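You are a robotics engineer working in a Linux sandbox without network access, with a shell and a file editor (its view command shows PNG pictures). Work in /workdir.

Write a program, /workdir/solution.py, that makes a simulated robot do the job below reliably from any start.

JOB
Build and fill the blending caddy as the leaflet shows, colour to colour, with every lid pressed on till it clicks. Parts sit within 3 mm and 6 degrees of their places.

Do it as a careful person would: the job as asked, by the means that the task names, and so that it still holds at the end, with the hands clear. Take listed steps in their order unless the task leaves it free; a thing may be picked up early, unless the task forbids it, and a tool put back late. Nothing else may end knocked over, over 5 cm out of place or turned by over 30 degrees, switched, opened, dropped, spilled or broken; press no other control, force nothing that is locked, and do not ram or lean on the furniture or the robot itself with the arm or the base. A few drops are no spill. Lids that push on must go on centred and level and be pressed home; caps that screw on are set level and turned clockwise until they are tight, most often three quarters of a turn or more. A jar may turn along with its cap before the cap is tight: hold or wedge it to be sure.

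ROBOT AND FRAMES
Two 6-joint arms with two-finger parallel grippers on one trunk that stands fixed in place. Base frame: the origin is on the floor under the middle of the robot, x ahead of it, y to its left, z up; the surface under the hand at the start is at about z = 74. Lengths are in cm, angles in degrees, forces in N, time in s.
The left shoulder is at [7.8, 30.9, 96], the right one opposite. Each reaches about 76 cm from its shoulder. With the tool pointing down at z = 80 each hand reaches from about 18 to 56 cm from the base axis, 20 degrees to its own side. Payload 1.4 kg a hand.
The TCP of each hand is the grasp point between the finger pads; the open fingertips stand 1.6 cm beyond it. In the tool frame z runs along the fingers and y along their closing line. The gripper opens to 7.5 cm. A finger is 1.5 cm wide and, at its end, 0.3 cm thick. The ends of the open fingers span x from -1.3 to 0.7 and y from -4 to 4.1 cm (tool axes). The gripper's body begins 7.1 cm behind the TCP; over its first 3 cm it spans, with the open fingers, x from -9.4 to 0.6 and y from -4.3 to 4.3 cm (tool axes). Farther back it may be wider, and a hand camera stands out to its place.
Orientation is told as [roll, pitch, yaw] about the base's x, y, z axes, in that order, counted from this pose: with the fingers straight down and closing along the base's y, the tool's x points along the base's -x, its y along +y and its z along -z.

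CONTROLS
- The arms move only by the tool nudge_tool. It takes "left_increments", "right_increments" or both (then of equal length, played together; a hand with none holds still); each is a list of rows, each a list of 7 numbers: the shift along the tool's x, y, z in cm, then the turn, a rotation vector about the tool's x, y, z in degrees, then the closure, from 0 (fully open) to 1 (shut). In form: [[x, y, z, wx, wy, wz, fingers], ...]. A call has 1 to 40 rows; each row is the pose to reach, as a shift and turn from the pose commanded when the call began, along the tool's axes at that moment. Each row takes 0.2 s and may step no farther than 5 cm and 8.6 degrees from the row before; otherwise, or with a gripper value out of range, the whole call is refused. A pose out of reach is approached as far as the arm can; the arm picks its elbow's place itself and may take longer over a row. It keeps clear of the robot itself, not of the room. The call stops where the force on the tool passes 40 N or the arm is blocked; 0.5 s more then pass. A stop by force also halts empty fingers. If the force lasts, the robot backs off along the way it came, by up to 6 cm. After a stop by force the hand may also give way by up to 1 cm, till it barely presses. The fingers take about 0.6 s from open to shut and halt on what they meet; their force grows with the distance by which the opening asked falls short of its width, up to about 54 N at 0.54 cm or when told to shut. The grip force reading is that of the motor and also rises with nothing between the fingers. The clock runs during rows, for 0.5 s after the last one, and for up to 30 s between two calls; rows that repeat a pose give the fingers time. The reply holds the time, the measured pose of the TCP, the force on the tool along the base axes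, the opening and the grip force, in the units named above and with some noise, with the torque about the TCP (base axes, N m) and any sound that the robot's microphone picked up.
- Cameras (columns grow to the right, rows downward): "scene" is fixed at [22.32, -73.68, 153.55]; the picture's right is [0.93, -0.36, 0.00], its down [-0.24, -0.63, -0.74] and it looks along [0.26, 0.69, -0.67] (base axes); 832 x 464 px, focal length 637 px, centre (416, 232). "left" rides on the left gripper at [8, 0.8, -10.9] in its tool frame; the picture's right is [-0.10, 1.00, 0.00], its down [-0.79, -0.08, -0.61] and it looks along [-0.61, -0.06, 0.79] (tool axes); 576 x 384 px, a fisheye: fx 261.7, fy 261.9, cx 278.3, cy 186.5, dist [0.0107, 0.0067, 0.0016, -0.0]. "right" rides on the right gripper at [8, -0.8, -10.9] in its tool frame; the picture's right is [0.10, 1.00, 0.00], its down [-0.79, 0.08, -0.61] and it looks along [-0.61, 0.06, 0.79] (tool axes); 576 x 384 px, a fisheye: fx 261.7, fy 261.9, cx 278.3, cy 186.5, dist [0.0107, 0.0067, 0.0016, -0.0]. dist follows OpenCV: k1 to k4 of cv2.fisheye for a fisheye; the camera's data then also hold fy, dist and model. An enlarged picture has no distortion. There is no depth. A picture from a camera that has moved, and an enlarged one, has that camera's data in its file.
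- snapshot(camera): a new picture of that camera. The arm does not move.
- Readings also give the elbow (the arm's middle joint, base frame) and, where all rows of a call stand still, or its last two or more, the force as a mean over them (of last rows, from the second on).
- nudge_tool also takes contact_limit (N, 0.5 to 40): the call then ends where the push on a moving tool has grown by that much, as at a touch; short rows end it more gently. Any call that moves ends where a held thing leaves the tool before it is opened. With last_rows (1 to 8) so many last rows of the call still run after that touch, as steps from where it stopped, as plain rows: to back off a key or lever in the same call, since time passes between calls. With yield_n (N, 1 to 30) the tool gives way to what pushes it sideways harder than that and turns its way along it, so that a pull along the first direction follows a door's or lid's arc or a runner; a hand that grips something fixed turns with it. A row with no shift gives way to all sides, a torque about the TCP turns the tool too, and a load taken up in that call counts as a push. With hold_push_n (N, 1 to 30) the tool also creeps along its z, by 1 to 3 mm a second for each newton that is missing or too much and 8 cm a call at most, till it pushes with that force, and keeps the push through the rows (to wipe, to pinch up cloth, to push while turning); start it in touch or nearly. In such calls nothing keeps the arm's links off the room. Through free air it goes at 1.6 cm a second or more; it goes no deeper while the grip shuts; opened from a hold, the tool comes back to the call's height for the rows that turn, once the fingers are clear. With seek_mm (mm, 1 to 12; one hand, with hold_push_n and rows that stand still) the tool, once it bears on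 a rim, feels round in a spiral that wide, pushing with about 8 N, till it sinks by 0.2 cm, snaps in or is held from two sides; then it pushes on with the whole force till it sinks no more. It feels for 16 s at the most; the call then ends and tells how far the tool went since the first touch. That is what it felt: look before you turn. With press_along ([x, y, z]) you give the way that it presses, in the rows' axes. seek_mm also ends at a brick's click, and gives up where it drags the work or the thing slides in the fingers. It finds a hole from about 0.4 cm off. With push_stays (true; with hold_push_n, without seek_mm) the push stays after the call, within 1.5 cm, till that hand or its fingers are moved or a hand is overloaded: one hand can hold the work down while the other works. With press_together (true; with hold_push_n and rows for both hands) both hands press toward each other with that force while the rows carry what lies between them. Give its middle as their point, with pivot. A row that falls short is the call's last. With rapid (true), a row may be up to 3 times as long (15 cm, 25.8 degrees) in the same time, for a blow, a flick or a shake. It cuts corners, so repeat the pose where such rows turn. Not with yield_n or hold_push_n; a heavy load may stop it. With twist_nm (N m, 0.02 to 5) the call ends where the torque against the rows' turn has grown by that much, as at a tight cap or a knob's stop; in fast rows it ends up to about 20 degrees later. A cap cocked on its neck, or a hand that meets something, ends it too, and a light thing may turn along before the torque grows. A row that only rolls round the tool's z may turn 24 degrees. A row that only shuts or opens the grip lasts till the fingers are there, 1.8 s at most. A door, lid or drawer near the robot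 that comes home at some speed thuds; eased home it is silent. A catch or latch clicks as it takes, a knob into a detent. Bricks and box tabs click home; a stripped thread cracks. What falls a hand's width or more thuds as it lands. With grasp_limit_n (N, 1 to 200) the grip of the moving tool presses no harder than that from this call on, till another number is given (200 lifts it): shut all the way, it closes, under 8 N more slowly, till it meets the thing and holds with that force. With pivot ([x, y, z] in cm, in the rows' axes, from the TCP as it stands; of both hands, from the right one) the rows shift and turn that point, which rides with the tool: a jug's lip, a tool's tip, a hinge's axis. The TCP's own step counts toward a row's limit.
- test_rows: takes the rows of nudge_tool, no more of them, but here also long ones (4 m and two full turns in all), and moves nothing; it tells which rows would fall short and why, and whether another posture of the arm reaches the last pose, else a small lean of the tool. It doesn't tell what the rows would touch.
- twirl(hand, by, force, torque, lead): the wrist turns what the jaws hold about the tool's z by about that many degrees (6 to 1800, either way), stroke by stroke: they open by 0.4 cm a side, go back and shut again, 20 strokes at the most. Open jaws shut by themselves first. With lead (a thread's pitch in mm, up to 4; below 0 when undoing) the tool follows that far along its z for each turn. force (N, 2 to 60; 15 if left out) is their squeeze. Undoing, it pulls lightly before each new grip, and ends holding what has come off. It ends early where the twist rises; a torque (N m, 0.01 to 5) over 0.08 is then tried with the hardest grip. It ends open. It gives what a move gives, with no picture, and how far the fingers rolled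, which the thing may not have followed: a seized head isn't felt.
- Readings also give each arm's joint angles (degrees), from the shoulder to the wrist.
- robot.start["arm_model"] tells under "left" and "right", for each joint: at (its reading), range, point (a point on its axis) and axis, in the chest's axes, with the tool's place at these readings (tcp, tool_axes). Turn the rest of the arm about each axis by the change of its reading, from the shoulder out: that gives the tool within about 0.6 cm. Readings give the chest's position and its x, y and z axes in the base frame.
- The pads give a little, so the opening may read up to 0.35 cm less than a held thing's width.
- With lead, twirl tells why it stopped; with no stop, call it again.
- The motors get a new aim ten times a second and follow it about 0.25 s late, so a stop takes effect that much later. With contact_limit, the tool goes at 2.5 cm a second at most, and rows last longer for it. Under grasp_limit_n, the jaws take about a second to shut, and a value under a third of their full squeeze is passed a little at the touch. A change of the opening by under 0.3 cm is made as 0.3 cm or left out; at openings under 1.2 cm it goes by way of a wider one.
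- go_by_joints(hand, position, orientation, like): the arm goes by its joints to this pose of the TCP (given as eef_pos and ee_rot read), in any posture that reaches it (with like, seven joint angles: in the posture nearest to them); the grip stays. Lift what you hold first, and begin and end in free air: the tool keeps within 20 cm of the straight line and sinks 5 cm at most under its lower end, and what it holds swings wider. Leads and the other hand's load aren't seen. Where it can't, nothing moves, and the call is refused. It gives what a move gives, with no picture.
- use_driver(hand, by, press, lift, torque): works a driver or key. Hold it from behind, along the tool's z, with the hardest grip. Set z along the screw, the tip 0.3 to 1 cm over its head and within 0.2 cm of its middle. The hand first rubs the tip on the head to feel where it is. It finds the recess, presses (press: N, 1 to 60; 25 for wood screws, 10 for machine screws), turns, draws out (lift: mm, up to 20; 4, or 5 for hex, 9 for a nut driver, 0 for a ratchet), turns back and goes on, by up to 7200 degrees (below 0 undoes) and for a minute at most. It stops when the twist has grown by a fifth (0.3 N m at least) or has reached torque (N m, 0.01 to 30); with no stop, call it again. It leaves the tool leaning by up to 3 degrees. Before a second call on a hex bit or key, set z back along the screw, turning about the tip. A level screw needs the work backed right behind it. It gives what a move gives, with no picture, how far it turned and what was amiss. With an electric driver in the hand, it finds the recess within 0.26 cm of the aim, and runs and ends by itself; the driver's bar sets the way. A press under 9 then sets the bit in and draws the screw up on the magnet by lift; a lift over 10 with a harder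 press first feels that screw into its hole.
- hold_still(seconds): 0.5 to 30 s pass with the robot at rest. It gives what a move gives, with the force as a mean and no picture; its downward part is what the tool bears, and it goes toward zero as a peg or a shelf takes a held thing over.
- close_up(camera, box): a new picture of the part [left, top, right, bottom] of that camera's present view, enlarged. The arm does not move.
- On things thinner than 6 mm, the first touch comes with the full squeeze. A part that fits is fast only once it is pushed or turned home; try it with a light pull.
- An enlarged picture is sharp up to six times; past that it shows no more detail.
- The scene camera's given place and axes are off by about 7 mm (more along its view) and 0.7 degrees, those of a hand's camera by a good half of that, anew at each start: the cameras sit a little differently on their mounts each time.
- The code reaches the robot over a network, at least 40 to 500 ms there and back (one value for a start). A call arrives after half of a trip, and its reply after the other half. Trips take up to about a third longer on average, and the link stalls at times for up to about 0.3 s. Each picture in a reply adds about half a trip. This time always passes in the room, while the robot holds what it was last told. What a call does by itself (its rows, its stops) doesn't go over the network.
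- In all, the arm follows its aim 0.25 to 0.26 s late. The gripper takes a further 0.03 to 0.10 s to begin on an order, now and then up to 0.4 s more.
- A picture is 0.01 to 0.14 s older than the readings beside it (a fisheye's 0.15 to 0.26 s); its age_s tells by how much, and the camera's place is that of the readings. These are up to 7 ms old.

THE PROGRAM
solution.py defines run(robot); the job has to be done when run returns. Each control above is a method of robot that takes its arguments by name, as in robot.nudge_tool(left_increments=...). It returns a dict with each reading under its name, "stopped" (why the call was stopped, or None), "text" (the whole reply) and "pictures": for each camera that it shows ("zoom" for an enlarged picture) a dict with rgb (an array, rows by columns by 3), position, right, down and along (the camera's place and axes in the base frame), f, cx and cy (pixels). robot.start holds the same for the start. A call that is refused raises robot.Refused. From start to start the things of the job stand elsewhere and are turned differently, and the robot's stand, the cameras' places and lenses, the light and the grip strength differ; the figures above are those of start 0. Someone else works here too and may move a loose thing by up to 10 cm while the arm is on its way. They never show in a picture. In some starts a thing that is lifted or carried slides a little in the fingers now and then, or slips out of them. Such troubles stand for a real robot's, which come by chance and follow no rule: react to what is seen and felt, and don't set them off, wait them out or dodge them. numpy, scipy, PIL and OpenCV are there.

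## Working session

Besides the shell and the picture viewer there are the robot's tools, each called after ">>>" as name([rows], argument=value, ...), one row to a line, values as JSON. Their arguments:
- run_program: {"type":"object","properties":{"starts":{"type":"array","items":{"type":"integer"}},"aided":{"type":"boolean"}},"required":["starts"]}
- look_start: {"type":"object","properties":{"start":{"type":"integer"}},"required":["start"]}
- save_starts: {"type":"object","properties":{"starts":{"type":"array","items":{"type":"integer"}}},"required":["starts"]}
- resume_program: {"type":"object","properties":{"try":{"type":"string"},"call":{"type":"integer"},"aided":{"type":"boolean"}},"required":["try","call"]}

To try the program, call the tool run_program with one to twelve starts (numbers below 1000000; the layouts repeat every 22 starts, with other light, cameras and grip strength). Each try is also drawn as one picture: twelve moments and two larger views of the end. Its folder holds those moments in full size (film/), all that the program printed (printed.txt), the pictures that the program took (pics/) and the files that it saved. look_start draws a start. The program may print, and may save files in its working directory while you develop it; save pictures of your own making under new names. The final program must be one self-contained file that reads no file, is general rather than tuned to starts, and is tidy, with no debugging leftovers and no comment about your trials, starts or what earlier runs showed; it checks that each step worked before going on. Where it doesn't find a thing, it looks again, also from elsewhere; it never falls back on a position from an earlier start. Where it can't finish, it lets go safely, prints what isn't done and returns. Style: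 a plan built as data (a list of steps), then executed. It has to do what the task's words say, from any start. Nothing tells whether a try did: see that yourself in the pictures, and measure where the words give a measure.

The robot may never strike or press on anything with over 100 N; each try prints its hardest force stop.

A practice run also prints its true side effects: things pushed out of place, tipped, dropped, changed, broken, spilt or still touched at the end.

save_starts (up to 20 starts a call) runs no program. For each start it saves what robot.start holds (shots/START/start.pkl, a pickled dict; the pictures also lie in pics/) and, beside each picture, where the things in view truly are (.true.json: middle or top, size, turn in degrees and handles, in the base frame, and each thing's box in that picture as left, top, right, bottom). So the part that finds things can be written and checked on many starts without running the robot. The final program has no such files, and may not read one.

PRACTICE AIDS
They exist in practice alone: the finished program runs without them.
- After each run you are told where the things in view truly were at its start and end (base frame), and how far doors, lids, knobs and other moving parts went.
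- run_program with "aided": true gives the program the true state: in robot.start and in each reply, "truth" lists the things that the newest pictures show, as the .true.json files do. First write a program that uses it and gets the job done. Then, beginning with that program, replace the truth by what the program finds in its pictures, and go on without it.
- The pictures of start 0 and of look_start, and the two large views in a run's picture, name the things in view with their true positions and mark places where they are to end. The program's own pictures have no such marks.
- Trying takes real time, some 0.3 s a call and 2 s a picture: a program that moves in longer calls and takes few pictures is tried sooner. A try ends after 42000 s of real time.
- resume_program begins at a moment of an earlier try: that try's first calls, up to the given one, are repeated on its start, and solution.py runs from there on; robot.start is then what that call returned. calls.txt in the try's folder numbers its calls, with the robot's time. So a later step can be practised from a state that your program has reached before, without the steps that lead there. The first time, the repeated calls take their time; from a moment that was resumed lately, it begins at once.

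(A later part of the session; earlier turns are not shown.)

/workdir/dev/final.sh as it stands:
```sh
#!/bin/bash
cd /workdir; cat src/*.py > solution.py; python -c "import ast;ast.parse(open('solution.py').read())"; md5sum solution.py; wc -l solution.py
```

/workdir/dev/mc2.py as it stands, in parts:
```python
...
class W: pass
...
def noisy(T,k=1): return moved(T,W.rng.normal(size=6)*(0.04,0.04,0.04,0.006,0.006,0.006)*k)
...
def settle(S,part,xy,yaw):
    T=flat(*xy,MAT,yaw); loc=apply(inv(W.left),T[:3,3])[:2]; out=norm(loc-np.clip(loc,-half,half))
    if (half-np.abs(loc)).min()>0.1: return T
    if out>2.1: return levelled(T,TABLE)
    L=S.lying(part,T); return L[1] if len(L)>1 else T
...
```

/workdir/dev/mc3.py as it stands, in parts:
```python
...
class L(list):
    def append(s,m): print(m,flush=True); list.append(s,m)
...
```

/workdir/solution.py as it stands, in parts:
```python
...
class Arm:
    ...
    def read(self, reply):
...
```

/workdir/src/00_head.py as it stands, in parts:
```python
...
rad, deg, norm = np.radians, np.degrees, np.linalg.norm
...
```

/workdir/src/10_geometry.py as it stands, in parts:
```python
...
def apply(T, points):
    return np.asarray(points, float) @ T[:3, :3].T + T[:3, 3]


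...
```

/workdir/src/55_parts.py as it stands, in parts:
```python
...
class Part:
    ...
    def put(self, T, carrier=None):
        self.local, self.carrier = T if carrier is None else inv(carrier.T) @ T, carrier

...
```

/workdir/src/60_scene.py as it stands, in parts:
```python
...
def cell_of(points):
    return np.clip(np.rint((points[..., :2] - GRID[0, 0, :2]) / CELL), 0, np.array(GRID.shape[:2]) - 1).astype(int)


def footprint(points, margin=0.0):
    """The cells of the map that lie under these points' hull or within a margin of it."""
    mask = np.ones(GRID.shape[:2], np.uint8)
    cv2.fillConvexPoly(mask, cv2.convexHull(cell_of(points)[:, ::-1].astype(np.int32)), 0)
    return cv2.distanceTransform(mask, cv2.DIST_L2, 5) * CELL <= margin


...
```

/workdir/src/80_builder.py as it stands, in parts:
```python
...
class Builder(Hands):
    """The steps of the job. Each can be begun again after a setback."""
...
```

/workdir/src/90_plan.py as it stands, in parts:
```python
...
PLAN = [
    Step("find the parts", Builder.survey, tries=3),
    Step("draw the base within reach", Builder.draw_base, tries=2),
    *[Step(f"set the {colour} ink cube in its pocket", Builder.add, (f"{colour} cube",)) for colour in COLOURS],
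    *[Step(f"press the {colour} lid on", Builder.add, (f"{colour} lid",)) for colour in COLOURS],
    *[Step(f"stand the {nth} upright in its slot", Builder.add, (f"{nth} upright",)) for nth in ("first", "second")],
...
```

```bash
cd /workdir/dev && cat mc2.py; echo ------; cat mc3.py; echo ------; cat mcs.py; echo -----; cat mc.py; nproc
```

```text
"""whole job, ideal arm and eyes, random layouts"""
from lib import *
from multiprocessing import Pool
import traceback,builtins,lib
B0,v0=restore('059_start107',13); S0=B0.scene; ST=pickle.load(open('/workdir/shots/0/start.pkl','rb'))
LT=max(S0.trays,key=lambda t:t[1][1,3]); RT=min(S0.trays,key=lambda t:t[1][1,3]); half=LT[0].points[:,:2].max(0)
small=[f'{c} {k}' for k in('cube','lid') for c in COLOURS]
class W: pass
def play(self,path,**o):
    for q in path:
        if slack(q)<-rad(1): self.aim=self.q.copy(); raise Trouble('a pose is out of reach')
        self.q=np.array(q); self.aim=self.q.copy()
    self.force=np.array([0,0,-4.5])
def open_to(self,gap): self.closure=float(np.clip(1-gap/OPEN,0,1)); self.gap=OPEN*(1-self.closure)
def grip(self,width,squeeze): self.closure=1.0; self.gap=width
Arm.play,Arm.open_to,Arm.grip=play,open_to,grip; Arm.look=lambda s,p:None; Arm.enlarge=lambda s,b:None
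def lower(arm,T,entry,force):
    arm.play([arm.joints(T)]); arm.heard+='snap'*int(arm.gap<0.3); return 0
Builder.lower=staticmethod(lower)
def noisy(T,k=1): return moved(T,W.rng.normal(size=6)*(0.04,0.04,0.04,0.006,0.006,0.006)*k)
def see_loose(self,view,part): part.put(nearest_turn(part.kind,noisy(W.truth[part.name]),part.T)); return True
Builder.see_loose=see_loose; Builder.see_neighbours=lambda *a:None; Builder.see_held=lambda *a:True; Builder.see_caddy=lambda *a,**k:None; Builder.shows_seated=lambda *a:True
def inspect(self,arm,part):
    part.local=levelled(part.local,part.seat[2,3]); part.fast=part.kind is not LID or part.clicked; return True
Builder.inspect=inspect
def search(self,part):
    next(self.overlook(part.last,14,3),0); part.put(noisy(W.truth[part.name],4))
Builder.search=search
def search_base(self): self.base.last=None
Builder.search_base=search_base; Builder.survey=lambda s:None
_lg=Builder.let_go
def let_go(part,T,carrier=None):
    W.truth[part.name]=T; W.log+=['lay '+part.name]*(carrier is None); _lg(part,T,carrier)
Builder.let_go=staticmethod(let_go)
_pull=Planner.pull
def pull(self,*a): r=_pull(self,*a); W.pull=r[2]; return r
Planner.pull=pull
_do=Builder.draw_out
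def draw_out(self,part):
    W.pull=None; _do(self,part)
    if W.pull is not None:
        T=W.truth[part.name]; W.log.append('pull '+part.name); W.truth[part.name]=settle(self.scene,part,T[:2,3]+W.pull[:2],yaw_of(T)) if part.name in small else shift(W.pull)@T
Builder.draw_out=draw_out
def settle(S,part,xy,yaw):
    T=flat(*xy,MAT,yaw); loc=apply(inv(W.left),T[:3,3])[:2]; out=norm(loc-np.clip(loc,-half,half))
    if (half-np.abs(loc)).min()>0.1: return T
    if out>2.1: return levelled(T,TABLE)
    L=S.lying(part,T); return L[1] if len(L)>1 else T
def make(seed):
    rng=W.rng=np.random.default_rng(seed); lib.CHANCE=np.random.default_rng(0); W.log=[]; W.truth={}
    B=Builder(Fake(ST)); S=B.scene
    for a in B.arms: a.q=a.posture(REST); a.aim=a.q.copy()
    dx,dy=int(rng.choice(DX)),int(rng.integers(-20,25)); D=shift((dx*CELL,dy*CELL,0))
    W.left=D@LT[1]; rail=S0.parts['rail'].T[:3,3]
    E=D@shift(rail+(rng.uniform(-1,1),rng.uniform(-5,3),0))@pose(rot(Z*rad(rng.uniform(-9,13))))@shift(-rail)
    S.trays=[(LT[0],W.left),(RT[0],E@RT[1])]; S.leaflet=[(s,D@T) for s,T in S0.leaflet]; S.rack=[(s,E@T) for s,T in S0.rack]
    S.table=np.roll(np.roll(S0.table,dy,1),dx,0); S.table[:dx]=False; S.bare=S.table.copy(); S.mats=np.zeros_like(S.table)
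    for s,T in S.trays: S.mats|=depth_in(footprint(apply(T,s.points)))>1.3
    for s,T in S.trays+S.leaflet+S.rack: S.bare&=~footprint(apply(T,s.points))
    free=depth_in(S.bare)
    for k in range(3000):
        yaw=rad(rng.uniform(-180,180)) if k%30==0 else yaw
        T=D@flat(42+rng.uniform(-5,4),1.5+rng.uniform(-5,5),BASE_TOP,yaw)
        if free[tuple(cell_of(apply(T,corners((25.2,13,0),(0,0,0)))).T)].min()>0.3 and free[footprint(apply(T,S.base.shape.points))].min()>0: break
    S.base.put(T); B.heading=yaw_of(T); W.base0=T; pts=[]; fp=footprint(apply(T,S.base.shape.points),3)
    for n,p in S.parts.items():
        if n in small:
            while True:
                xy=W.left[:2,3]+rng.uniform(-1,1,2)*(16.5,14.5)
                if all(norm(xy-o)>5.2 for o in pts) and xy[0]>21 and not fp[tuple(cell_of(np.r_[xy,0]))]: break
            pts.append(xy); W.truth[n]=settle(S,p,xy,rng.uniform(0,6.28))
        else: W.truth[n]=levelled(E@S0.parts[n].T,p.kind.foot)
        p.put(noisy(W.truth[n],4))
    return B
def job(seed):
    B=make(seed); t=time.process_time(); left=list(PLAN[1:]); lib.print=lambda m:W.log.append(m.split(': ',1)[1][:60]); T0=dict(W.truth)
    try:
        while left and perform(B,left[0]): left.pop(0)
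        if not perform(B,LAST_STEP): left.append(LAST_STEP)
    except Exception: W.log.append('CRASH '+traceback.format_exc()[-600:])
    where=left and left[0].arguments and T0[left[0].arguments[0]][:2,3].round(1).tolist()
    r=(seed,left[0].words if left else 'done',where,'base %s %.0f -> %s %.0f'%(W.base0[:2,3].round(),deg(yaw_of(W.base0)),B.base.T[:2,3].round(),deg(yaw_of(B.base.T))),W.log,round(time.process_time()-t))
    open(OUT,'a').write(json.dumps(r)+'\n'); return r
DX=[0,0,10,10,20,20,22]; OUT='mc2.out'
if __name__=='__main__':
    OUT=sys.argv[1]; seeds=eval(sys.argv[2]); open(OUT,'w')
    Pool(2).map(job,list(seeds),1)
------
import mc2
from mc2 import *
_bg=Planner.best_grip
def best_grip(self,*a):
    g=_bg(self,*a); p=a[1]
    W.log.append(f'grip {p.name} at {p.T[:3,3].round(1)} tilt {deg(tilt_of(p.T)):.0f}: '+('none' if g is None else f'{g.arm.side} lean {deg(tilt_of(p.T@g.G@pose(DOWN))):.0f} cost {g.cost:.1f} direct {g.direct}')); return g
Planner.best_grip=best_grip
class L(list):
    def append(s,m): print(m,flush=True); list.append(s,m)
_mk=mc2.make
def make(seed):
    B=_mk(seed); W.log=L(); mc2.lib.CHANCE=np.random.default_rng(int(sys.argv[2])); return B
if len(sys.argv)>3: PLAN[int(sys.argv[3]):]=[]
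mc2.make=make; mc2.OUT='/dev/null'
r=job(int(sys.argv[1])); print(r[:4])
------
import json,sys,re
from collections import Counter
R=[json.loads(l) for l in open(sys.argv[1])]
print(len(R),'scenes;',sum(r[1]=='done' for r in R),'done; cpu',sum(r[5] for r in R)//len(R))
print(Counter(re.sub('pink|orange|yellow|teal|purple|first|second','X',m) for r in R if r[1]=='done' for m in set(r[4])).most_common(14))
for r in sorted(R):
    if r[1]!='done': print(str((r[:4],Counter(r[4]).most_common(4)))[:520])
-----
from lib import *
from multiprocessing import Pool
import copy
RUN=sys.argv[1]; NV=int(sys.argv[2]); N=int(sys.argv[3])
B,v=restore(RUN,NV); S=B.scene
tray=max(S.trays,key=lambda t:t[1][1,3]); half=tray[0].points[:,:2].max(0)
VERB=len(sys.argv)>4
names=[f'{c} {k}' for k in('cube','lid') for c in COLOURS]
S0=dict(trays=list(S.trays),table=S.table.copy(),bare=S.bare.copy(),mats=S.mats.copy(),leaflet=list(S.leaflet),base=S.base.T.copy())
def settle(part,xy,yaw):
    T=flat(*xy,MAT,yaw); sh,tr=max(S.trays,key=lambda t:t[1][1,3]); loc=apply(inv(tr),T[:3,3])[:2]; out=norm(loc-np.clip(loc,-half,half))
    inside=(half-np.abs(loc)).min()
    if inside>0.1: return T
    if out>2.1: return levelled(T,TABLE)
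    L=S.lying(part,T); return L[1] if len(L)>1 else T
def scene(seed):
    rng=np.random.default_rng(seed); dy=int(rng.integers(-20,25)); D=shift((0,dy*CELL,0))
    S.trays=[(s,D@T) for s,T in S0['trays']]; S.leaflet=[(s,D@T) for s,T in S0['leaflet']]
    for k in('table','bare','mats'): setattr(S,k,np.roll(S0[k],dy,1))
    S.base.put(D@S0['base']); S.rack=[]
    for p in S.parts.values(): p.put(None); p.fumbles=[]; p.regrips=0
    tr=max(S.trays,key=lambda t:t[1][1,3])[1]; pts=[]
    for n in names:
        while True:
            xy=tr[:2,3]+rng.uniform(-1,1,2)*(16.5,14.5)
            if all(norm(xy-o)>5.2 for o in pts) and xy[0]>21 and not footprint(apply(S.base.T,S.base.shape.points),3)[tuple(cell_of(np.r_[xy,0]))]: break
        pts.append(xy); S.parts[n].put(settle(S.parts[n],xy,rng.uniform(0,6.28)))
    out=[]
    for n in names:
        p=S.parts[n]; at=p.T[:3,3].copy(); log=[]
        if at[0]<30 or at[0]>57:
            for k in range(5):
                B.setbacks=min(k,1); g=B.planner([p]).best_grip(B.arms,p)
                if g:
                    T=p.T@g.G; clear=room(S.things([p]),hand_shape(round(g.opening,1)),T)
                    if clear>0.1 and slack(g.arm.joints(T))>rad(2):
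                        g.arm.q=g.arm.joints(pinch(apply(S.base.T,Z*6),0,0,0)); g.arm.gap=g.opening; g.arm.closure=1-g.opening/OPEN
                        try: B.planner(care=0.3).way(g.arm,g.arm.joints(shift(g.out*(depth_of(T,p)+1.5))@T)); log.append('ok' if g.direct else 'regrip')
                        except Trouble: log.append('NOWAY')
                        break
                    log.append('refused')
                else: log.append('none')
                try:
                    arm,T,pull=B.planner([p],0.5).pull(B.arms,p); log.append('pull')
                    p.put(settle(p,p.T[:2,3]+pull[:2],yaw_of(p.T)))
                except Trouble:
                    log.append('DEAD')
                    if VERB:
                        for o in sorted(S.loose([p]),key=lambda o:norm(o.middle-p.middle))[:5]:
                            pl=B.planner([p,o]); gs=[g.cost for a in B.arms for g in pl.grips(a,p,p.T)]
                            try: B.planner([p,o],0.5).pull(B.arms,p); pu='pull'
                            except Trouble: pu='-'
                            print(seed,p.T[:3,3],'without',o.name,'%.0f cm'%norm(o.middle-p.middle),len(gs),np.sort(gs)[:3],pu,flush=True)
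                    break
            else: log.append('DEAD')
            out.append((seed,n,at.round(1).tolist(),log))
        p.local,p.carrier=p.seat,S.base
    return out
if __name__=='__main__':
    print('tray',tray[1][:3,3],half,'base',S.base.T[:3,3]); R=sum(Pool(2).map(scene,[int(x) for x in sys.argv[4:]] or range(N),1),[])
    from collections import Counter
    print(len(R),Counter(' '.join(r[3]) for r in R))
    for r in R:
        if r[3][-1] in('DEAD','NOWAY'): print(r)
    pickle.dump(R,open('mc.pkl','wb'))
2
```

```bash
cd /workdir && cat src/75_hands.py
```

```text
# ---------------------------------------------------------------- looking

LOOKOUTS = rad([[25, 8, 84, 85, 0, 0], [10, 28, 65, 75, 0, 0], [-16, 28, 65, 75, 0, 0], [-42, 28, 65, 75, 0, 0],
                [-32, 10, 84, 83, 0, 0]])
WIDE_BOX, FINGER_BOX = (110, 0, 446, 260), (180, 90, 376, 286)


class Hands:
    """Both arms: how they get about, and what they find out with their cameras."""

    def __init__(self, robot):
        self.robot = robot
        self.arms = [Arm(robot, side) for side in ("left", "right")]
        self.scene = Scene()
        self.base = self.scene.base
        self.heading = 0.0
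        self.setbacks = 0
        self.inspected = None

    def planner(self, without=(), care=1.0):
        return Planner(self.scene, without, care, whim=2.0 * self.setbacks)

    def load(self, arm):
        return next((part for part in self.scene.parts.values() if part.carrier is arm), None)

    def park(self, arm):
        if norm(arm.aim - arm.posture(REST)) > 0.1:
            arm.swing(self.planner(care=0.3).way(arm, arm.posture(REST), self.load(arm)))

    def travel(self, arm, q):
        self.park(self.arms[arm is self.arms[0]])
        load = self.load(arm)
        arm.swing(self.planner(care=0.3).way(arm, q, load), pace=2.5 if load else 3.5, rest=3)

    def check_hold(self, arm):
        part = self.load(arm)
        if part and arm.gap < 0.45:
            part.lose()
            raise Trouble(f"the {part.name} has slipped from the hand")

    def back_off(self):
        """After a setback: lifts the hands clear, and gives up the place of whatever has left them."""
        for arm in self.arms:
            with contextlib.suppress(Trouble):
                arm.play([arm.aim] * 4)
            with contextlib.suppress(Trouble):
                self.check_hold(arm)
            if arm.T[2, 3] < TABLE + 18:
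                with contextlib.suppress(Trouble):
                    arm.glide(raised(arm.T, 2 + (self.load(arm).kind.entry if self.load(arm) else 1)), lead=0)

    # ------------------------------------------------------------ from afar

    def sweep(self):
        """Wide views of the whole table, each with the arm that took it."""
        views = []
        for arm in self.arms:
            for q in LOOKOUTS + rad(CHANCE.normal(size=LOOKOUTS.shape) * (4, 1, 1, 0, 2, 8)) * min(self.setbacks, 1):
                arm.swing([arm.posture(q)], rest=3)
                views.append((arm, arm.enlarge(WIDE_BOX)))
                if arm.mount_share < 0.9 and q[0] < 0:
                    self.find_fingers(arm)
            arm.swing([arm.posture(REST)])
        return views

    @staticmethod
    def find_fingers(arm):
        """Measures how the camera sits on the hand. A fit counts only if it holds both fingers."""
        view = arm.enlarge(FINGER_BOX)
        view.T, view.eye, view.covers = view.held_at, view.held_at[:3, 3], []
        fingers, sigma = fingers_shape(view.gap), spread(0.6, 0.6, 0.25, 0.25)
        found = max((fit(view, fingers, shift(depth * view.T[:3, 2]), sigma) for depth in range(-2, 3)), key=evidence)
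        if found.good(0.72, 85) and found.share > arm.mount_share:
            arm.mount, arm.mount_share = inv(found.T), found.share

    def find_base(self, view):
        """The best fit of the caddy anywhere in a view."""
        mounted = [part for part in self.scene.parts.values() if part.carrier is self.base]
        solids, caddy = self.scene.blockers(mounted + [self.base]), self.scene.caddy()
        fits = [fit(view, caddy, T, spread(0.8, 1.5, 3, 4), solids)
                for T in candidates(view, self.base.shape, shift(Z * BASE_TOP), GRID.reshape(-1, 3), 3)]
        return max(fits, key=lambda found: found.count, default=Fit(None))

    def calibrate(self, views):
        """Finds the offsets of the joints that make all views agree on one level base."""
        records = []
        for arm, view in views:
            found = self.find_base(arm.place(view))
            if found.good(0.75, 150):
                doubt = 4 * np.linalg.inv(found.information + 1e-6 * np.eye(6)) + spread(0.1, 0.1, 0.25, 0.25) ** 2
                records.append((arm, view, inv(view.T) @ found.T, np.linalg.cholesky(np.linalg.inv(doubt)).T))
                self.base.put(found.T)
        if len({arm.side for arm, *_ in records}) < 2:
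            raise Trouble("the base was not seen from both hands")

        def misses(x):
            self.arms[0].offsets, self.arms[1].offsets = x[:6], x[6:12]
            self.base.put(flat(x[12], x[13], BASE_TOP, x[14]))
            return np.concatenate([x[:12] / rad(2)] + [
                weight @ between(arm.pose_at(view.q) @ arm.mount @ view.held_at @ seen, self.base.T)
                for arm, view, seen, weight in records])

        first = np.r_[np.zeros(12), self.base.T[:2, 3], yaw_of(self.base.T)]
        misses(least_squares(misses, first, loss="soft_l1", f_scale=2).x)

    def survey(self):
        for arm in self.arms:
            arm.swing([arm.posture(REST)])
        views = self.sweep()
        if not all(arm.mount_share for arm in self.arms):
            raise Trouble("the fingers are not seen clearly")
        self.calibrate(views)
        self.heading = yaw_of(self.base.T)
        views = [arm.place(view) for arm, view in views]
        self.scene.chart(views)
        self.scene.spot_all(views)

    def overlook(self, point, radius, count):
        """Views of the table round a point from several sides, each taken with an empty hand."""
        arms = [arm for arm in self.arms if not self.load(arm)]
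        for arm, q in itertools.islice(self.planner().vantages(arms, point), count):
            self.travel(arm, q)
            yield arm.look(corners((2 * radius, 2 * radius, 0), (*point[:2], MAT)))

    def look_all_over(self):
        for arm in self.arms:
            self.park(arm)
        return [view for _, view in self.sweep()]

    def search(self, part):
        """Looks for a part round the place where it last was, and then wherever its colour shows."""
        def places():
            if part.last is not None:
                yield part.last, 14
            yield from ((point, 6) for point in self.scene.hints(part, self.look_all_over()))

        for point, radius in places():
            best = Fit(None)
            for view in self.overlook(point, radius, 3):
                best = max(best, self.scene.recognise(part, view, point, radius), key=evidence)
                if best.good(0.85, 150):
                    break
            if evidence(best) > 52:
                return part.put(best.T)
        raise Trouble(f"the {part.name} is not to be found")

    def search_base(self):
        """Looks for the base, if it has gone missing."""
        def views():
            yield from self.overlook(self.base.last, 20, 2)
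            yield from self.look_all_over()

        if self.base.last is None:
            return
        for view in views():
            found = self.find_base(view)
            if found.good(0.65, 120):
                self.base.last = None
                return self.base.put(levelled(found.T, BASE_TOP))
        raise Trouble("the base is not to be found")

    # ------------------------------------------------------------ from near by

    def see_caddy(self, view, first, without=(), awaited=None):
        """Fits the caddy to a view: the first from this side, or one that follows it."""
        others = [part for part in (*map(self.load, self.arms), *without) if part]
        solids = [solid for part in others + self.scene.loose() for solid in placed(part.shape.solids, part.T)]
        guess = levelled(self.base.T, BASE_TOP) if first else self.base.T
        caddy = self.scene.caddy(without, awaited)
        sigmas = (spread(0.15, 0.15, 0.4, 0.4), spread(0.6, 0.4, 1, 1.5), spread(1.2, 0.5, 1.5, 4),
                  hinged(view.T[:3, :3], guess[:3, 3] - view.eye) @ spread(0.7, 0.7, 3, 2))
        best = Fit(None)
        for sigma in sigmas[1:] if first else sigmas[:2]:
            found = fit(view, caddy, guess, sigma, solids)
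            best = found if found.share > best.share + 0.05 else best
            if best.good(0.72):
                break
        if not best.good(0.6 if first else 0.5):
            self.base.last = self.base.middle
            raise Trouble("the base is not where it was")
        self.base.put(best.T)

    def see_whole_caddy(self, arm, without=()):
        self.see_caddy(arm.look(apply(self.base.T, self.base.shape.points)), True, without)

    def see_held(self, view, part):
        """Fits a held part, which may have slid or swung between the fingers; says whether it is seen."""
        arm, solids, before = part.carrier, self.scene.blockers(), part.T
        closing, pads = arm.T[:3, 1], apply(arm.T, Z)
        self.check_hold(arm)

        def tried(view, T, slide, swing):
            sigma = hinged(arm.T[:3, :3], T[:3, 3] - pads) * (slide, 0.08, slide, rad(1), rad(swing), rad(1))
            found = fit(view, part.shape, T, sigma, solids, glare=0.3)
            found.share *= clearance(apply(inv(found.T) @ arm.T, BETWEEN_PADS), part.shape.solids) < 0.15
            return found

        best = tried(view, before, 0.15, 2)
        if not best.good(0.85, 20):
            best = max(best, tried(view, before, 0.5, 10), key=merit)
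        if not best.good(0.8, 20):
            wide = arm.look(part.surroundings(4))
            other = max((tried(wide, raised(turned(before, closing * rad(swing), pads), -slide), 0.5, 8)
                         for swing in range(-90, 91, 15) for slide in (0, 1.2)), key=merit)
            if merit(other) > merit(tried(wide, best.T, 0.15, 2)) + 0.05:
                best = other
        if best.good(0.62, 20):
            part.put(nearest_turn(part.kind, best.T, before), arm)
        if apart(before, part.T) > 1.5:
            raise Trouble(f"the {part.name} has shifted in the hand")
        return best.good(0.62, 20)

    def see_loose(self, view, part):
        """Fits a loose part to a near view; says whether it is there."""
        solids = self.scene.blockers([part])
        sigma = spread(0.5, 0.3, 4 if part.kind in (CUBE, LID) else 1.2, 2 if part.kind is RAIL else 6)
        best = fit(view, part.shape, part.T, sigma, solids)
        if not best.good(0.7 if part.kind in (BLENDER, UPRIGHT) else 0.85):
            best = max(best, self.scene.recognise(part, view, part.middle, 3.5), key=evidence)
        if part.kind is UPRIGHT and tilt_of(best.T) > 0.5:
            end_for_end = fit(view, part.shape, best.T @ pose(DOWN, Z * SHOULDER_HEIGHT), 0.5 * sigma, solids, False)
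            best = end_for_end if evidence(end_for_end) > evidence(best) + 10 else best
        if best.good(0.62, 45):
            part.put(nearest_turn(part.kind, fit(view, part.shape, best.T, 0.5 * sigma, solids, False).T, part.T))
        return best.good(0.62, 45)

    def see_neighbours(self, view, part):
        for other in self.scene.loose([part]):
            if other.kind is not RAIL and norm(other.middle - part.middle) < 9 and view.shows(other.middle)[0]:
                found = fit(view, other.shape, other.T, spread(0.6, 0.3, 3, 6), self.scene.blockers([other]))
                if found.good(0.8, 40):
                    other.put(found.T)

    def shows_seated(self, view, part):
        """Whether what is to be seen of a part on the caddy lies where it should."""
        held = [solid for load in map(self.load, self.arms) if load for solid in placed(load.shape.solids, load.T)]
        found = fit(view, part.shape, part.T, spread(0.08, 0.08, 1, 1), self.scene.blockers([part]) + held)
        return found.good(0.6, 10)

    def see_seated(self, view, part):
        """Fits a part that has been set on the caddy; gives the fit and how far it is from its seat."""
        self.see_caddy(view, False, [part])
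        solids, seat = self.scene.blockers([part]), self.base.T @ self.scene.seat_of(part)
        steps = hinged(np.eye(3), part.T[:3, 3] - part.middle)
        found = fit(view, part.shape, part.T, steps @ spread(0.12, 0.15, 1.5, 1.5), solids, glare=0.2)
        if not found.good(0.85):
            loose = fit(view, part.shape, part.T, steps @ spread(0.3, 0.4, 6, 4), solids, glare=0.2)
            found = loose if loose.share > found.share + 0.1 else found
        found.T = nearest_turn(part.kind, found.T, seat)
        return found, between(seat, found.T) * (1, 1, 1, 1, 1, part.kind is not BLENDER)
```

```bash
cd /workdir/dev && cat lib.py | head -30; cat > mc4.py <<'E'
"""cubes and lids crowded by the left shoulder"""
import mc2
from mc2 import *
mc2.DX=[0]
_mr=Builder.make_room
def make_room(self,part): W.log.append('room '+part.name); _mr(self,part)
Builder.make_room=make_room
_mk=mc2.make
def make(seed):
    B=_mk(seed); S=B.scene; rng=W.rng; fp=footprint(apply(S.base.T,S.base.shape.points),3); pts=[]
    order=list(small); rng.shuffle(order)
    for k,n in enumerate(order):
        for t in range(5000):
            xy=W.left[:2,3]+rng.uniform(-1,1,2)*(16.5,14.5)
            near=xy[0]<(25 if k<2 else 32) and 20<xy[1]<42
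            if all(norm(xy-o)>5.2 for o in pts) and xy[0]>21 and not fp[tuple(cell_of(np.r_[xy,0]))] and (near or k>4 or t>4000): break
        pts.append(xy); p=S.parts[n]; W.truth[n]=settle(S,p,xy,rng.uniform(0,6.28)); p.put(noisy(W.truth[n],4))
    return B
mc2.make=make; PLAN[12:]=[]
if __name__=='__main__':
    mc2.OUT=sys.argv[1]; open(mc2.OUT,'w'); Pool(2).map(job,list(eval(sys.argv[2])),1)
E
timeout 560 python mc4.py mc4.out "range(100,124)"; python mcs.py mc4.out
```

```text
import glob,pickle,sys,json,time
for _f in sorted(glob.glob('/workdir/src/[0-9]*.py')): exec(compile(open(_f).read().replace('(plain.T * trust) @ plain)\n','(plain.T * trust) @ plain); result.debug = (index, pixels + normals * place[rows, pick][:, None], normals, trust, hits / weights)\n'),_f,'exec'))
np.set_printoptions(precision=3,suppress=True,linewidth=180)
def draw(view,fits,solids=()):
    im=np.clip(255*(np.maximum(view.image,0)/max(0.5,np.percentile(view.image,99)))**0.75,0,255).astype('u1')[:,:,::-1].copy()
    for shape,f in fits:
        idx,P,px,*_=visible_edges(view,shape,f.T,solids)
        hit=dict(zip(f.debug[0],f.debug[4])) if hasattr(f,'debug') else {}
        for i,p in zip(idx,px): cv2.circle(im,(int(p[0]*8),int(p[1]*8)),8,(0,255,0) if hit.get(i,0)>0.5 else (0,0,255),-1,cv2.LINE_AA,3)
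    return im
def sheet(ims,n,name='/workdir/dev/t.png',k=1.0):
    ims=[cv2.resize(i,None,fx=k,fy=k,interpolation=cv2.INTER_AREA) for i in ims]
    h=max(i.shape[0] for i in ims); w=max(i.shape[1] for i in ims); M=np.zeros((h*((len(ims)+n-1)//n),w*n,3),'u1')
    for j,i in enumerate(ims): M[j//n*h:j//n*h+i.shape[0],j%n*w:j%n*w+i.shape[1]]=i
    cv2.imwrite(name,M)
def label(im,t): cv2.putText(im,t,(5,22),0,.7,(0,255,255),2); return im
def load_view(d,n):
    d=sorted(glob.glob(f'/workdir/runs/{d}*'))[-1]
    r=pickle.load(open(f'{d}/v{n:03d}.pkl','rb')); p=dict(r['pic']); p['rgb']=cv2.imdecode(p['rgb'],1)
    v=View(p,r['white']); v.T=r['T']; v.eye=v.T[:3,3]; v.covers=placed(hand_shape(round(r['gap'],1)).solids,r['tool']); v.rec=r; v.raw=p['rgb']
    return v
class Fake:
    class Refused(Exception): pass
    def __init__(s,st): s.start=st
def rundir(d): return sorted(glob.glob(f'/workdir/runs/{d}*'),key=len)[0]
def load_view(d,n):
    r=pickle.load(open(f'{rundir(d)}/v{n:03d}.pkl','rb')); p=dict(r['pic']); p['rgb']=cv2.imdecode(p['rgb'],1)
    v=View(p,r['white']); v.T=r['T']; v.eye=v.T[:3,3]; v.covers=placed(hand_shape(round(r['gap'],1)).solids,r['tool']); v.rec=r; v.raw=p['rgb']
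    v.q,v.gap,v.n=r['q'],r['gap'],n; off,mount,root=r['state']['arms'][r['side']]; v.held_at=inv(r['tool']@mount)@r['T']
    return v
4 scenes; 4 done; cpu 202
[('lay X cube', 2), ('lay X lid', 2), ('room X lid', 1), ('there is no clear way for the arm.', 1), ('the X cube lay where it could not be gripped.', 1), ('pull X lid', 1), ('there is no way to take the X lid.', 1), ('pull X cube', 1), ('the X lid lay where it could not be gripped.', 1)]
```

```bash
cd /workdir/dev && pkill -f mc4.py; cat mc4.out; (OMP_NUM_THREADS=1 nohup python mc4.py mc4b.out "range(104,130)" > mc4b.log 2>&1 &) ; sleep 1
```

```text
[101, "done", [], "base [42. -3.] -74 -> [39. -3.] -84", ["lay orange cube"], 160]
[102, "done", [], "base [38.  1.] 67 -> [32.  1.] 87", ["lay pink lid"], 139]
[100, "done", [], "base [39. 13.] 171 -> [37.  5.] 151", ["pull purple cube", "the purple cube lay where it could not be gripped.", "there is no clear way for the arm.", "lay purple cube", "the pink lid lay where it could not be gripped.", "there is no way to take the pink lid.", "room pink lid", "lay purple lid", "the pink lid lay where it could not be gripped.", "pull pink lid", "the pink lid lay where it could not be gripped."], 364]
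[104, "done", [], "base [37.  5.] -45 -> [35.  1.] -52", [], 148]
```

```bash
cd /workdir && cat src/00_head.py src/60_scene.py
```

```text
"""Builds and fills the blending caddy.

Every part is located by fitting its outline to enlarged hand-camera pictures,
carried to its place, lined up with it by eye and then eased home.
Lengths are in cm, angles in radians unless they pass through rad() or deg().
"""
import contextlib
import functools
import itertools
import math
from dataclasses import dataclass, field, replace

import cv2
import numpy as np
from scipy.optimize import least_squares
from scipy.spatial import ConvexHull
from scipy.spatial.transform import Rotation

rad, deg, norm = np.radians, np.degrees, np.linalg.norm
X, Y, Z = np.eye(3)
TABLE = 74.0
COLOURS = ("pink", "orange", "yellow", "teal", "purple")


class Trouble(Exception):
    """A step did not go as it should."""


# ---------------------------------------------------------------- the table

CELL = 0.5
LEVELS = (TABLE + 0.5, BASE_TOP, BASE_TOP + 1.7, BASE_TOP + 7.3)  # the tops on which a fallen part may lie
GRID = np.stack(np.meshgrid(np.arange(14, 72, CELL), np.arange(-62, 62, CELL), 0.0, indexing="ij"), -1)[:, :, 0]


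def cell_of(points):
    return np.clip(np.rint((points[..., :2] - GRID[0, 0, :2]) / CELL), 0, np.array(GRID.shape[:2]) - 1).astype(int)


def footprint(points, margin=0.0):
    """The cells of the map that lie under these points' hull or within a margin of it."""
    mask = np.ones(GRID.shape[:2], np.uint8)
    cv2.fillConvexPoly(mask, cv2.convexHull(cell_of(points)[:, ::-1].astype(np.int32)), 0)
    return cv2.distanceTransform(mask, cv2.DIST_L2, 5) * CELL <= margin


def depth_in(mask):
    """For each cell, how far it lies inside the mask (below zero: outside)."""
    inner, outer = (cv2.distanceTransform(m.astype(np.uint8), cv2.DIST_L2, 5) for m in (mask, ~mask))
    return (inner - outer + np.where(mask, -0.5, 0.5)) * CELL


def vote(views, height, test):
    """For each cell, in what share of the views that show it its colour at this height passes the test."""
    points, yes, total = GRID + Z * height, 0, 0
    for view in views:
        steep = unit(view.eye - points)[..., 2] > 0.5
        seen = steep & view.shows(points.reshape(-1, 3)).reshape(steep.shape)
        yes, total = yes + seen * test(view.colours(points)), total + seen
    return yes / np.maximum(total, 1)


def slab(points, margin, top):
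    """The smallest level box round these points, as a shape and its pose."""
    centre, size, angle = cv2.minAreaRect(points[:, :2].astype(np.float32))
    size = np.r_[np.add(size, 2 * margin), top - TABLE]
    return box(size, (0, 0, -size[2] / 2)), flat(*centre, top, rad(angle))


def find_leaflet(views):
    """The board that leans behind the work, by its two rows of drawings, as a list of shape and pose."""
    lean, columns = rot(Y * rad(29)), (15, 5, -5, -15)
    inked = [(0, y + aside, z) for y in columns for z in (5.5, 8, 19) for aside in (-2, 2)]
    blank = [(0, y + aside, z) for y in columns for z in (1.8, 15.2, 24) for aside in (-2, 2)]
    feet = np.array([(x, y, TABLE) for x in np.arange(48, 86, 1.5) for y in np.arange(-40, 46, 1.5)])
    yaws = rad(np.arange(-40, 41, 5))
    scores = np.zeros((len(yaws), len(feet)))
    for view, (k, yaw) in itertools.product(views, enumerate(yaws)):
        for points, sign in ((inked, 1), (blank, -1)):
            scores[k] += sign * view.lookup(view.ink, feet[:, None] + points @ (rot(Z * yaw) @ lean).T).mean(1)
    k, foot = np.unravel_index(scores.argmax(), scores.shape)
    board = box((3, 45, 33), (0, 0, 15))
    return [(board, pose(rot(Z * yaws[k]) @ lean, feet[foot]))] if scores.max() > 0.8 else []


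class Scene:
    """What is known of the things on the table."""

    def __init__(self):
        self.base = Part("base", None, base_shape(), np.eye(4))
        self.parts = {part.name: part for part in kit()}
        self.trays, self.rack, self.leaflet = [], [], []
        self.bare = self.mats = self.table = np.ones(GRID.shape[:2], bool)

    def chart(self, views):
        """Finds the leaflet, the trays, the bare table round the base, and so the table's extent."""
        self.leaflet = find_leaflet(views)
        mat = depth_in(vote(views, MAT, lambda hsv: likeness(hsv, "mat") > 0.5) > 0.45) > 0.7
        count, labels = cv2.connectedComponents((depth_in(mat) > -4).astype(np.uint8))
        mats = [GRID[mat & (labels == k)] for k in range(1, count)]
        self.trays, self.mats = [slab(cells, 1.3, MAT) for cells in mats if len(cells) * CELL ** 2 > 60], mat
        plain = vote(views, TABLE, lambda hsv: (hsv[..., 1] < 0.13) & (hsv[..., 2] > 0.36)) > 0.45
        plain |= footprint(apply(self.base.T, self.base.shape.points), 1.0)
        labels = cv2.connectedComponents((depth_in(plain) > 1).astype(np.uint8))[1]
        self.bare = depth_in(labels == labels[tuple(cell_of(self.base.T[:3, 3]))]) > -1.2
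        trays = [apply(T, shape.points) for shape, T in self.trays]
        self.table = footprint(np.vstack([GRID[self.bare], *trays]), 0.0)
        for points in trays + [apply(T, shape.points) for shape, T in self.leaflet]:
            self.bare &= ~footprint(points)

    def loose(self, without=()):
        return [part for part in self.parts.values()
                if part.carrier is None and part.local is not None and part not in without]

    def seat_of(self, part):
        """A part's seat in the base's frame, moved along with the part that is to bear it."""
        support = self.parts.get(part.support)
        if support is None or support.carrier is not self.base:
            return part.seat
        return levelled(support.local, 0) @ inv(levelled(support.seat, 0)) @ part.seat

    def caddy(self, without=(), awaited=None):
        """The base and what has been set on it, as one shape.

        Edges at which two parts touch are left out, and those that an awaited part is to meet count the most.
        """
        parts = [part for part in self.parts.values() if part.carrier is self.base and part not in without]
        whole = joined([(self.base.shape, np.eye(4))] + [(part.shape, part.local) for part in parts])
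        owners = np.repeat([self.base] + parts, [len(part.shape.rows) for part in [self.base] + parts])
        points, weights = whole.rows[:, :3], whole.rows[:, 15]
        for part in parts:
            weights *= np.where(owners == part, 0.3, ~part.touches(points, part.local))
        if awaited:
            weights[awaited.touches(points, self.seat_of(awaited))] *= 6
        whole.rows = whole.rows[weights > 0]
        return whole

    def ground(self):
        """What fingertips may come very close to."""
        base = [(self.base.shape, self.base.T)] if self.base.local is not None else []
        return joined([(TABLETOP, np.eye(4))] + base + self.trays + self.rack + self.leaflet)

    def things(self, without=()):
        """The parts that are in no hand."""
        parts = self.loose(without)
        parts += [part for part in self.parts.values() if part.carrier is self.base and part not in without]
        return joined([(TABLETOP, shift(-9 * Z))] + [(part.shape, part.T) for part in parts])

    def fixtures(self, without=()):
        """The solids of the parts that are in no hand, and of the rack."""
        return self.things(without).solids[1:] + [solid for shape, T in self.rack for solid in placed(shape.solids, T)]

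    def blockers(self, without=()):
        """The solids that may hide a part from a camera."""
        there = self.base.local is not None and self.base not in without
        return self.fixtures(without) + (placed(self.base.shape.solids, self.base.T) if there else [])

    def taken(self, points, without=()):
        """Which of these points are in or just over another known thing."""
        solids = self.fixtures(without)
        return np.min([outside(points, solid) for solid in solids] or [np.full(len(points), 9)], axis=0) < 0.25

    def vacant(self, cells, without=()):
        """For each cell of the map, how far it lies inside these cells and from the loose parts."""
        cells = cells & self.table & (GRID[..., 0] > 20)
        for part in self.loose(without):
            cells = cells & ~footprint(apply(part.T, part.shape.points), 12 if part.cramped else 0.5)
        return depth_in(cells)

    def clearings(self, part):
        """Spots near a part's seat where there is room to lay it down, each with the map of that room."""
        seat, spots = (self.base.T @ part.seat)[:3, 3], []
        beside = ~footprint(apply(self.base.T, self.base.shape.points), 0.5)
        for cells, height in ((self.bare, TABLE), (self.mats, MAT)):
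            depth = self.vacant(cells & beside, [part])
            spots += [(spot + Z * height, depth) for spot in GRID[::8, ::8][depth[::8, ::8] > 3.2]]
        return sorted(spots, key=lambda entry: norm(entry[0] - seat))[:24]

    def lying(self, part, T):
        """The ways in which a small part seen at T may lie: flat, or leaning on the edge of a tray."""
        for shape, tray in self.trays:
            local, half = apply(inv(tray), T[:3, 3])[:2], shape.points[:, :2].max(0)
            out = local - np.clip(local, 1 - half, half - 1)
            if norm(out) < 3.5:
                leaning = turned(levelled(T, TABLE + 0.65), np.cross(Z, unit(tray[:3, :2] @ out)) * rad(20), T[:3, 3])
                return [levelled(T, MAT)] + [leaning] * int(norm(out) > 0) + [levelled(T, TABLE)] * int(norm(out) > 2)
        return [levelled(T, TABLE)]

    def posts(self, views):
        """The likeliest poses of boards that stand on a tray, by where all views see wood at several heights."""
        wood = np.mean([vote(views, MAT + height, lambda hsv: likeness(hsv, "wood")) for height in (2, 3.5, 5, 6.5)], 0)
        free = (depth_in(self.mats) > -3) & ~self.taken((GRID + Z * (MAT + 3)).reshape(-1, 3)).reshape(wood.shape)
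        yaws, board, found = rad(np.arange(0, 180, 10)), np.linspace(-2 * Y, 2 * Y, 7), []
        cells = GRID[free]
        scores = np.zeros((len(yaws), len(cells)))
        for (k, yaw), (x, weight) in itertools.product(enumerate(yaws), ((0, 1), (-2, -0.3), (2, -0.3))):
            scores[k] += weight * wood[tuple(cell_of(cells[:, None] + (board + X * x) @ rot(Z * yaw).T).T)].mean(0)
        while len(found) < 5 and scores.size and scores.max() > 0.3:
            k, cell = np.unravel_index(scores.argmax(), scores.shape)
            found.append(flat(*cells[cell, :2], MAT, yaws[k]))
            scores[:, norm(cells - cells[cell], axis=1) < 4] = 0
        return found

    def guesses(self, part, views, cells):
        """The merit, view and pose of each fit of a part that is worth a closer look."""
        rest, small = shift(Z * part.kind.foot), part.kind in (CUBE, LID)
        spots = GRID[cells]
        spots = spots[~self.taken(spots + apply(rest, part.centre), [part])]
        solids, fits = self.blockers([part]), []
        posts = self.posts(views) if part.kind is UPRIGHT else []
        if part.kind is BLENDER:
            solids = solids + [hull(corners((200, 200, 1), Z * (part.kind.foot + HANDLE - 0.9)))]
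        for view in views:
            for T in posts or candidates(view, part.shape, rest, spots, 2 if part.kind is RAIL else 4, solids):
                for guess in self.lying(part, T) if small else [T]:
                    found = fit(view, part.shape, guess, spread(0.4, 0.3, 5 if small else 1.5, 7), solids)
                    if found.good(0.4, 20):
                        fits.append((merit(found) - 0.005 * norm(view.eye - T[:3, 3]), view, found.T))
        return fits

    def spot(self, parts, views, cells):
        """Gives each of these parts the likeliest place on these cells that no other part has."""
        ranked = []
        for part in parts:
            part.put(None)
        for part in parts:
            fits = self.guesses(part, views, cells)
            for score, view, T in fits:
                backing = [s for s, other, U in fits if other is not view and norm(U[:2, 3] - T[:2, 3]) < 1.8]
                ranked.append((score + 0.4 * max(backing + [0.2]), part, T))
        for _, part, T in sorted(ranked, key=lambda entry: -entry[0]):
            if part.local is None and not self.taken(apply(T, part.centre)[None])[0]:
                part.put(T)

    def sightings(self, part, view, spots, count):
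        """Rough poses in which a part may have come to rest on these spots, by the colours in a view."""
        solids, below = self.blockers([part]), self.below(part)
        rests = [shift(Z * height) for height in (part.kind.foot, BASE_TOP + part.seat[2, 3])]
        rests += [raised(T, level) for T in part.rests() for level in LEVELS]
        found = []
        for rest in rests:
            for T in candidates(view, part.shape, rest, spots, count, solids):
                new = all(apart(T, other) > 1 for other in found)
                if new and room(below, part.shape, T) < 1.3 and not self.buried(part, T):
                    found.append(T)
        return found

    def below(self, part):
        return joined([(self.ground(), np.eye(4)), (self.things([part]), np.eye(4))])

    def buried(self, part, T):
        """Whether a part at T would have its middle inside something else."""
        return clearance(apply(T, part.centre)[None], [*TABLETOP.solids, *self.blockers([part])]) < -0.15

    def recognise(self, part, view, around, radius):
        """The best fit in a near view of a part that may lie in any way within a radius of a point."""
        solids, below = self.blockers([part]), self.below(part)
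        spots = GRID[self.table & (norm(GRID[..., :2] - around[:2], axis=2) < radius)]

        def tried(T, turn):
            middle = apply(T, part.centre)
            sigma = hinged(np.eye(3), T[:3, 3] - middle) @ spread(0.3, 1, 6, 4 if part.kind is RAIL else 9)
            sigma[:3, 2] = 1.2 * unit(middle - view.eye)
            found = fit(view, part.shape, turned(T, turn, middle), sigma, solids)
            afloat = max(room(below, part.shape, found.T), TABLE - apply(found.T, part.shape.points)[:, 2].min())
            found.share *= np.clip(1.8 - afloat, 0, 1) * (not self.buried(part, found.T))
            return found

        fits = [Fit(np.eye(4))]
        for T in self.sightings(part, view, spots, 3):
            yaws = range(0, 360, 180 if part.kind is UPRIGHT else 30) if 0.5 < tilt_of(T) < 2 else (0, 30, 60)
            fits += [tried(T, Z * rad(yaw)) for yaw in yaws[:1 if part.kind is RAIL else None]]
            if max(fits, key=evidence).good(0.9, 150):
                break
        for _ in range(2):
            leads = sorted(fits, key=lambda found: found.count * found.share)[-3:]
            if not max(fits, key=evidence).good(0.9, 100):
                leans = [rot(Z * k * math.pi / 4) @ X * rad(8 if part.kind is RAIL else 20) for k in range(8)]
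                fits += [tried(lead.T, lean) for lead in leads for lean in leans if lead.good(0.3, 10)]
        return max(fits, key=evidence)

    def hints(self, part, views):
        """A few points at which wide views show something like a part that is lying in any way."""
        solids, points = self.blockers([part]), []
        fits = [fit(view, part.shape, T, spread(0.5, 0.6, 5, 10), solids)
                for view in views for T in self.sightings(part, view, GRID[self.table], 2)]
        for found in sorted(fits, key=lambda found: found.count * found.share, reverse=True):
            point = apply(found.T, part.centre)
            if all(norm(point - other) > 5 for other in points):
                points.append(point)
        return points[:3]

    def spot_all(self, views):
        """Finds the rail, the blenders that hang side by side in their rack, and then the rest."""
        blenders = [part for part in self.parts.values() if part.kind is BLENDER]
        self.spot([self.parts["rail"]] + blenders, views, self.table)
        seen = {part: part.T[:3, 3] for part in blenders if part.local is not None}
        rows = [[part for part in seen if norm(seen[part] - point) < 20] for point in seen.values()]
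        row = max(rows, key=len, default=[])
        if len(row) > 2:
            self.spot([part for part in blenders if part not in row], views,
                      footprint(np.array([seen[part] for part in row]), 6))
            feet = np.array([part.T[:3, 3] for part in blenders if part.local is not None])
            along = np.linalg.svd(feet[:, :2] - feet[:, :2].mean(0))[2][0]
            top = flat(*feet[:, :2].mean(0), np.median(feet[:, 2]) + HANDLE, math.atan2(along[1], along[0]))
            self.rack = [(box((25, 4.4, 7), -3.5 * Z), top)]
        self.spot([part for part in self.parts.values() if part.kind in (CUBE, LID, UPRIGHT)], views, self.table)


TABLETOP = box((200, 200, 10), (0, 0, TABLE - 5))
```

```bash
cd /workdir && cat dev/lint.py; cat src/*.py > dev/cand.py; python -c "import ast;ast.parse(open('dev/cand.py').read())"; sed 's#/workdir/solution.py#/workdir/dev/cand.py#; s#"solution.py"#"dev/cand.py"#; s#'"'"'solution.py'"'"'#"dev/cand.py"#' dev/lint.py > dev/lint2.py; python dev/lint2.py; sleep 540; python dev/mcs.py dev/mc4b.out
```

```text
import ast,sys,builtins,glob
src=''.join(open(f).read() for f in sorted(glob.glob('/workdir/src/*.py'))); t=ast.parse(src)
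defined=set(dir(builtins)); used=[]; attrs=set(); defs=[]
for n in ast.walk(t):
    if isinstance(n,(ast.FunctionDef,ast.ClassDef)): defined.add(n.name); defs.append(n.name)
    elif isinstance(n,ast.arg): defined.add(n.arg)
    elif isinstance(n,ast.alias): defined.add((n.asname or n.name).split('.')[0]); defs.append((n.asname or n.name))
    elif isinstance(n,ast.ExceptHandler) and n.name: defined.add(n.name)
    elif isinstance(n,ast.Name):
        if isinstance(n.ctx,ast.Store): defined.add(n.id); defs.append(n.id)
        else: used.append(n.id)
    elif isinstance(n,ast.Attribute): attrs.add(n.attr)
print('undefined',set(used)-defined); print('unused',set(defs)-set(used)-attrs-{'run','_','__init__'})
print('long',[(i+1,len(l)) for i,l in enumerate(src.split('\n')) if len(l)>120],len(src.split('\n')))
undefined set()
unused set()
long [] 2184
22 scenes; 22 done; cpu 47
[('lay X cube', 13), ('lay X lid', 12), ('the X cube lay where it could not be gripped.', 7), ('the X lid lay where it could not be gripped.', 6), ('pull X cube', 6), ('pull X lid', 5), ('the X lid is not in its place.', 1), ('no sure grip on the X lid was found.', 1), ('there is no way to take the X cube.', 1), ('room X cube', 1)]
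```

```bash
cd /workdir && sleep 100; python dev/mcs.py dev/mc4b.out; cat dev/mc4b.log; pgrep -f mc4.py; dev/final.sh; cp solution.py bak/solution_061.py; rm -rf bak/src_061; cp -r src bak/src_061; diff solution.py bak/solution_056.py | grep -c '^[<>]'; grep -n -E "open\(|pickle|truth|import os|/workdir|\bD\." solution.py; ls runs | sed 's/.*start//' | sort -n | uniq | tail -8 | tr '\n' ' '
```

```text
26 scenes; 26 done; cpu 46
[('lay X cube', 17), ('lay X lid', 14), ('the X cube lay where it could not be gripped.', 9), ('pull X cube', 8), ('the X lid lay where it could not be gripped.', 6), ('pull X lid', 5), ('the X lid is not in its place.', 1), ('no sure grip on the X lid was found.', 1), ('there is no way to take the X cube.', 1), ('room X cube', 1), ('no sure grip on the X cube was found.', 1)]
8fcca6f2adc7ca906a193cbc28a7a8b1  solution.py
2183 solution.py
29
132 133 134 135 136 137 139 141 
```

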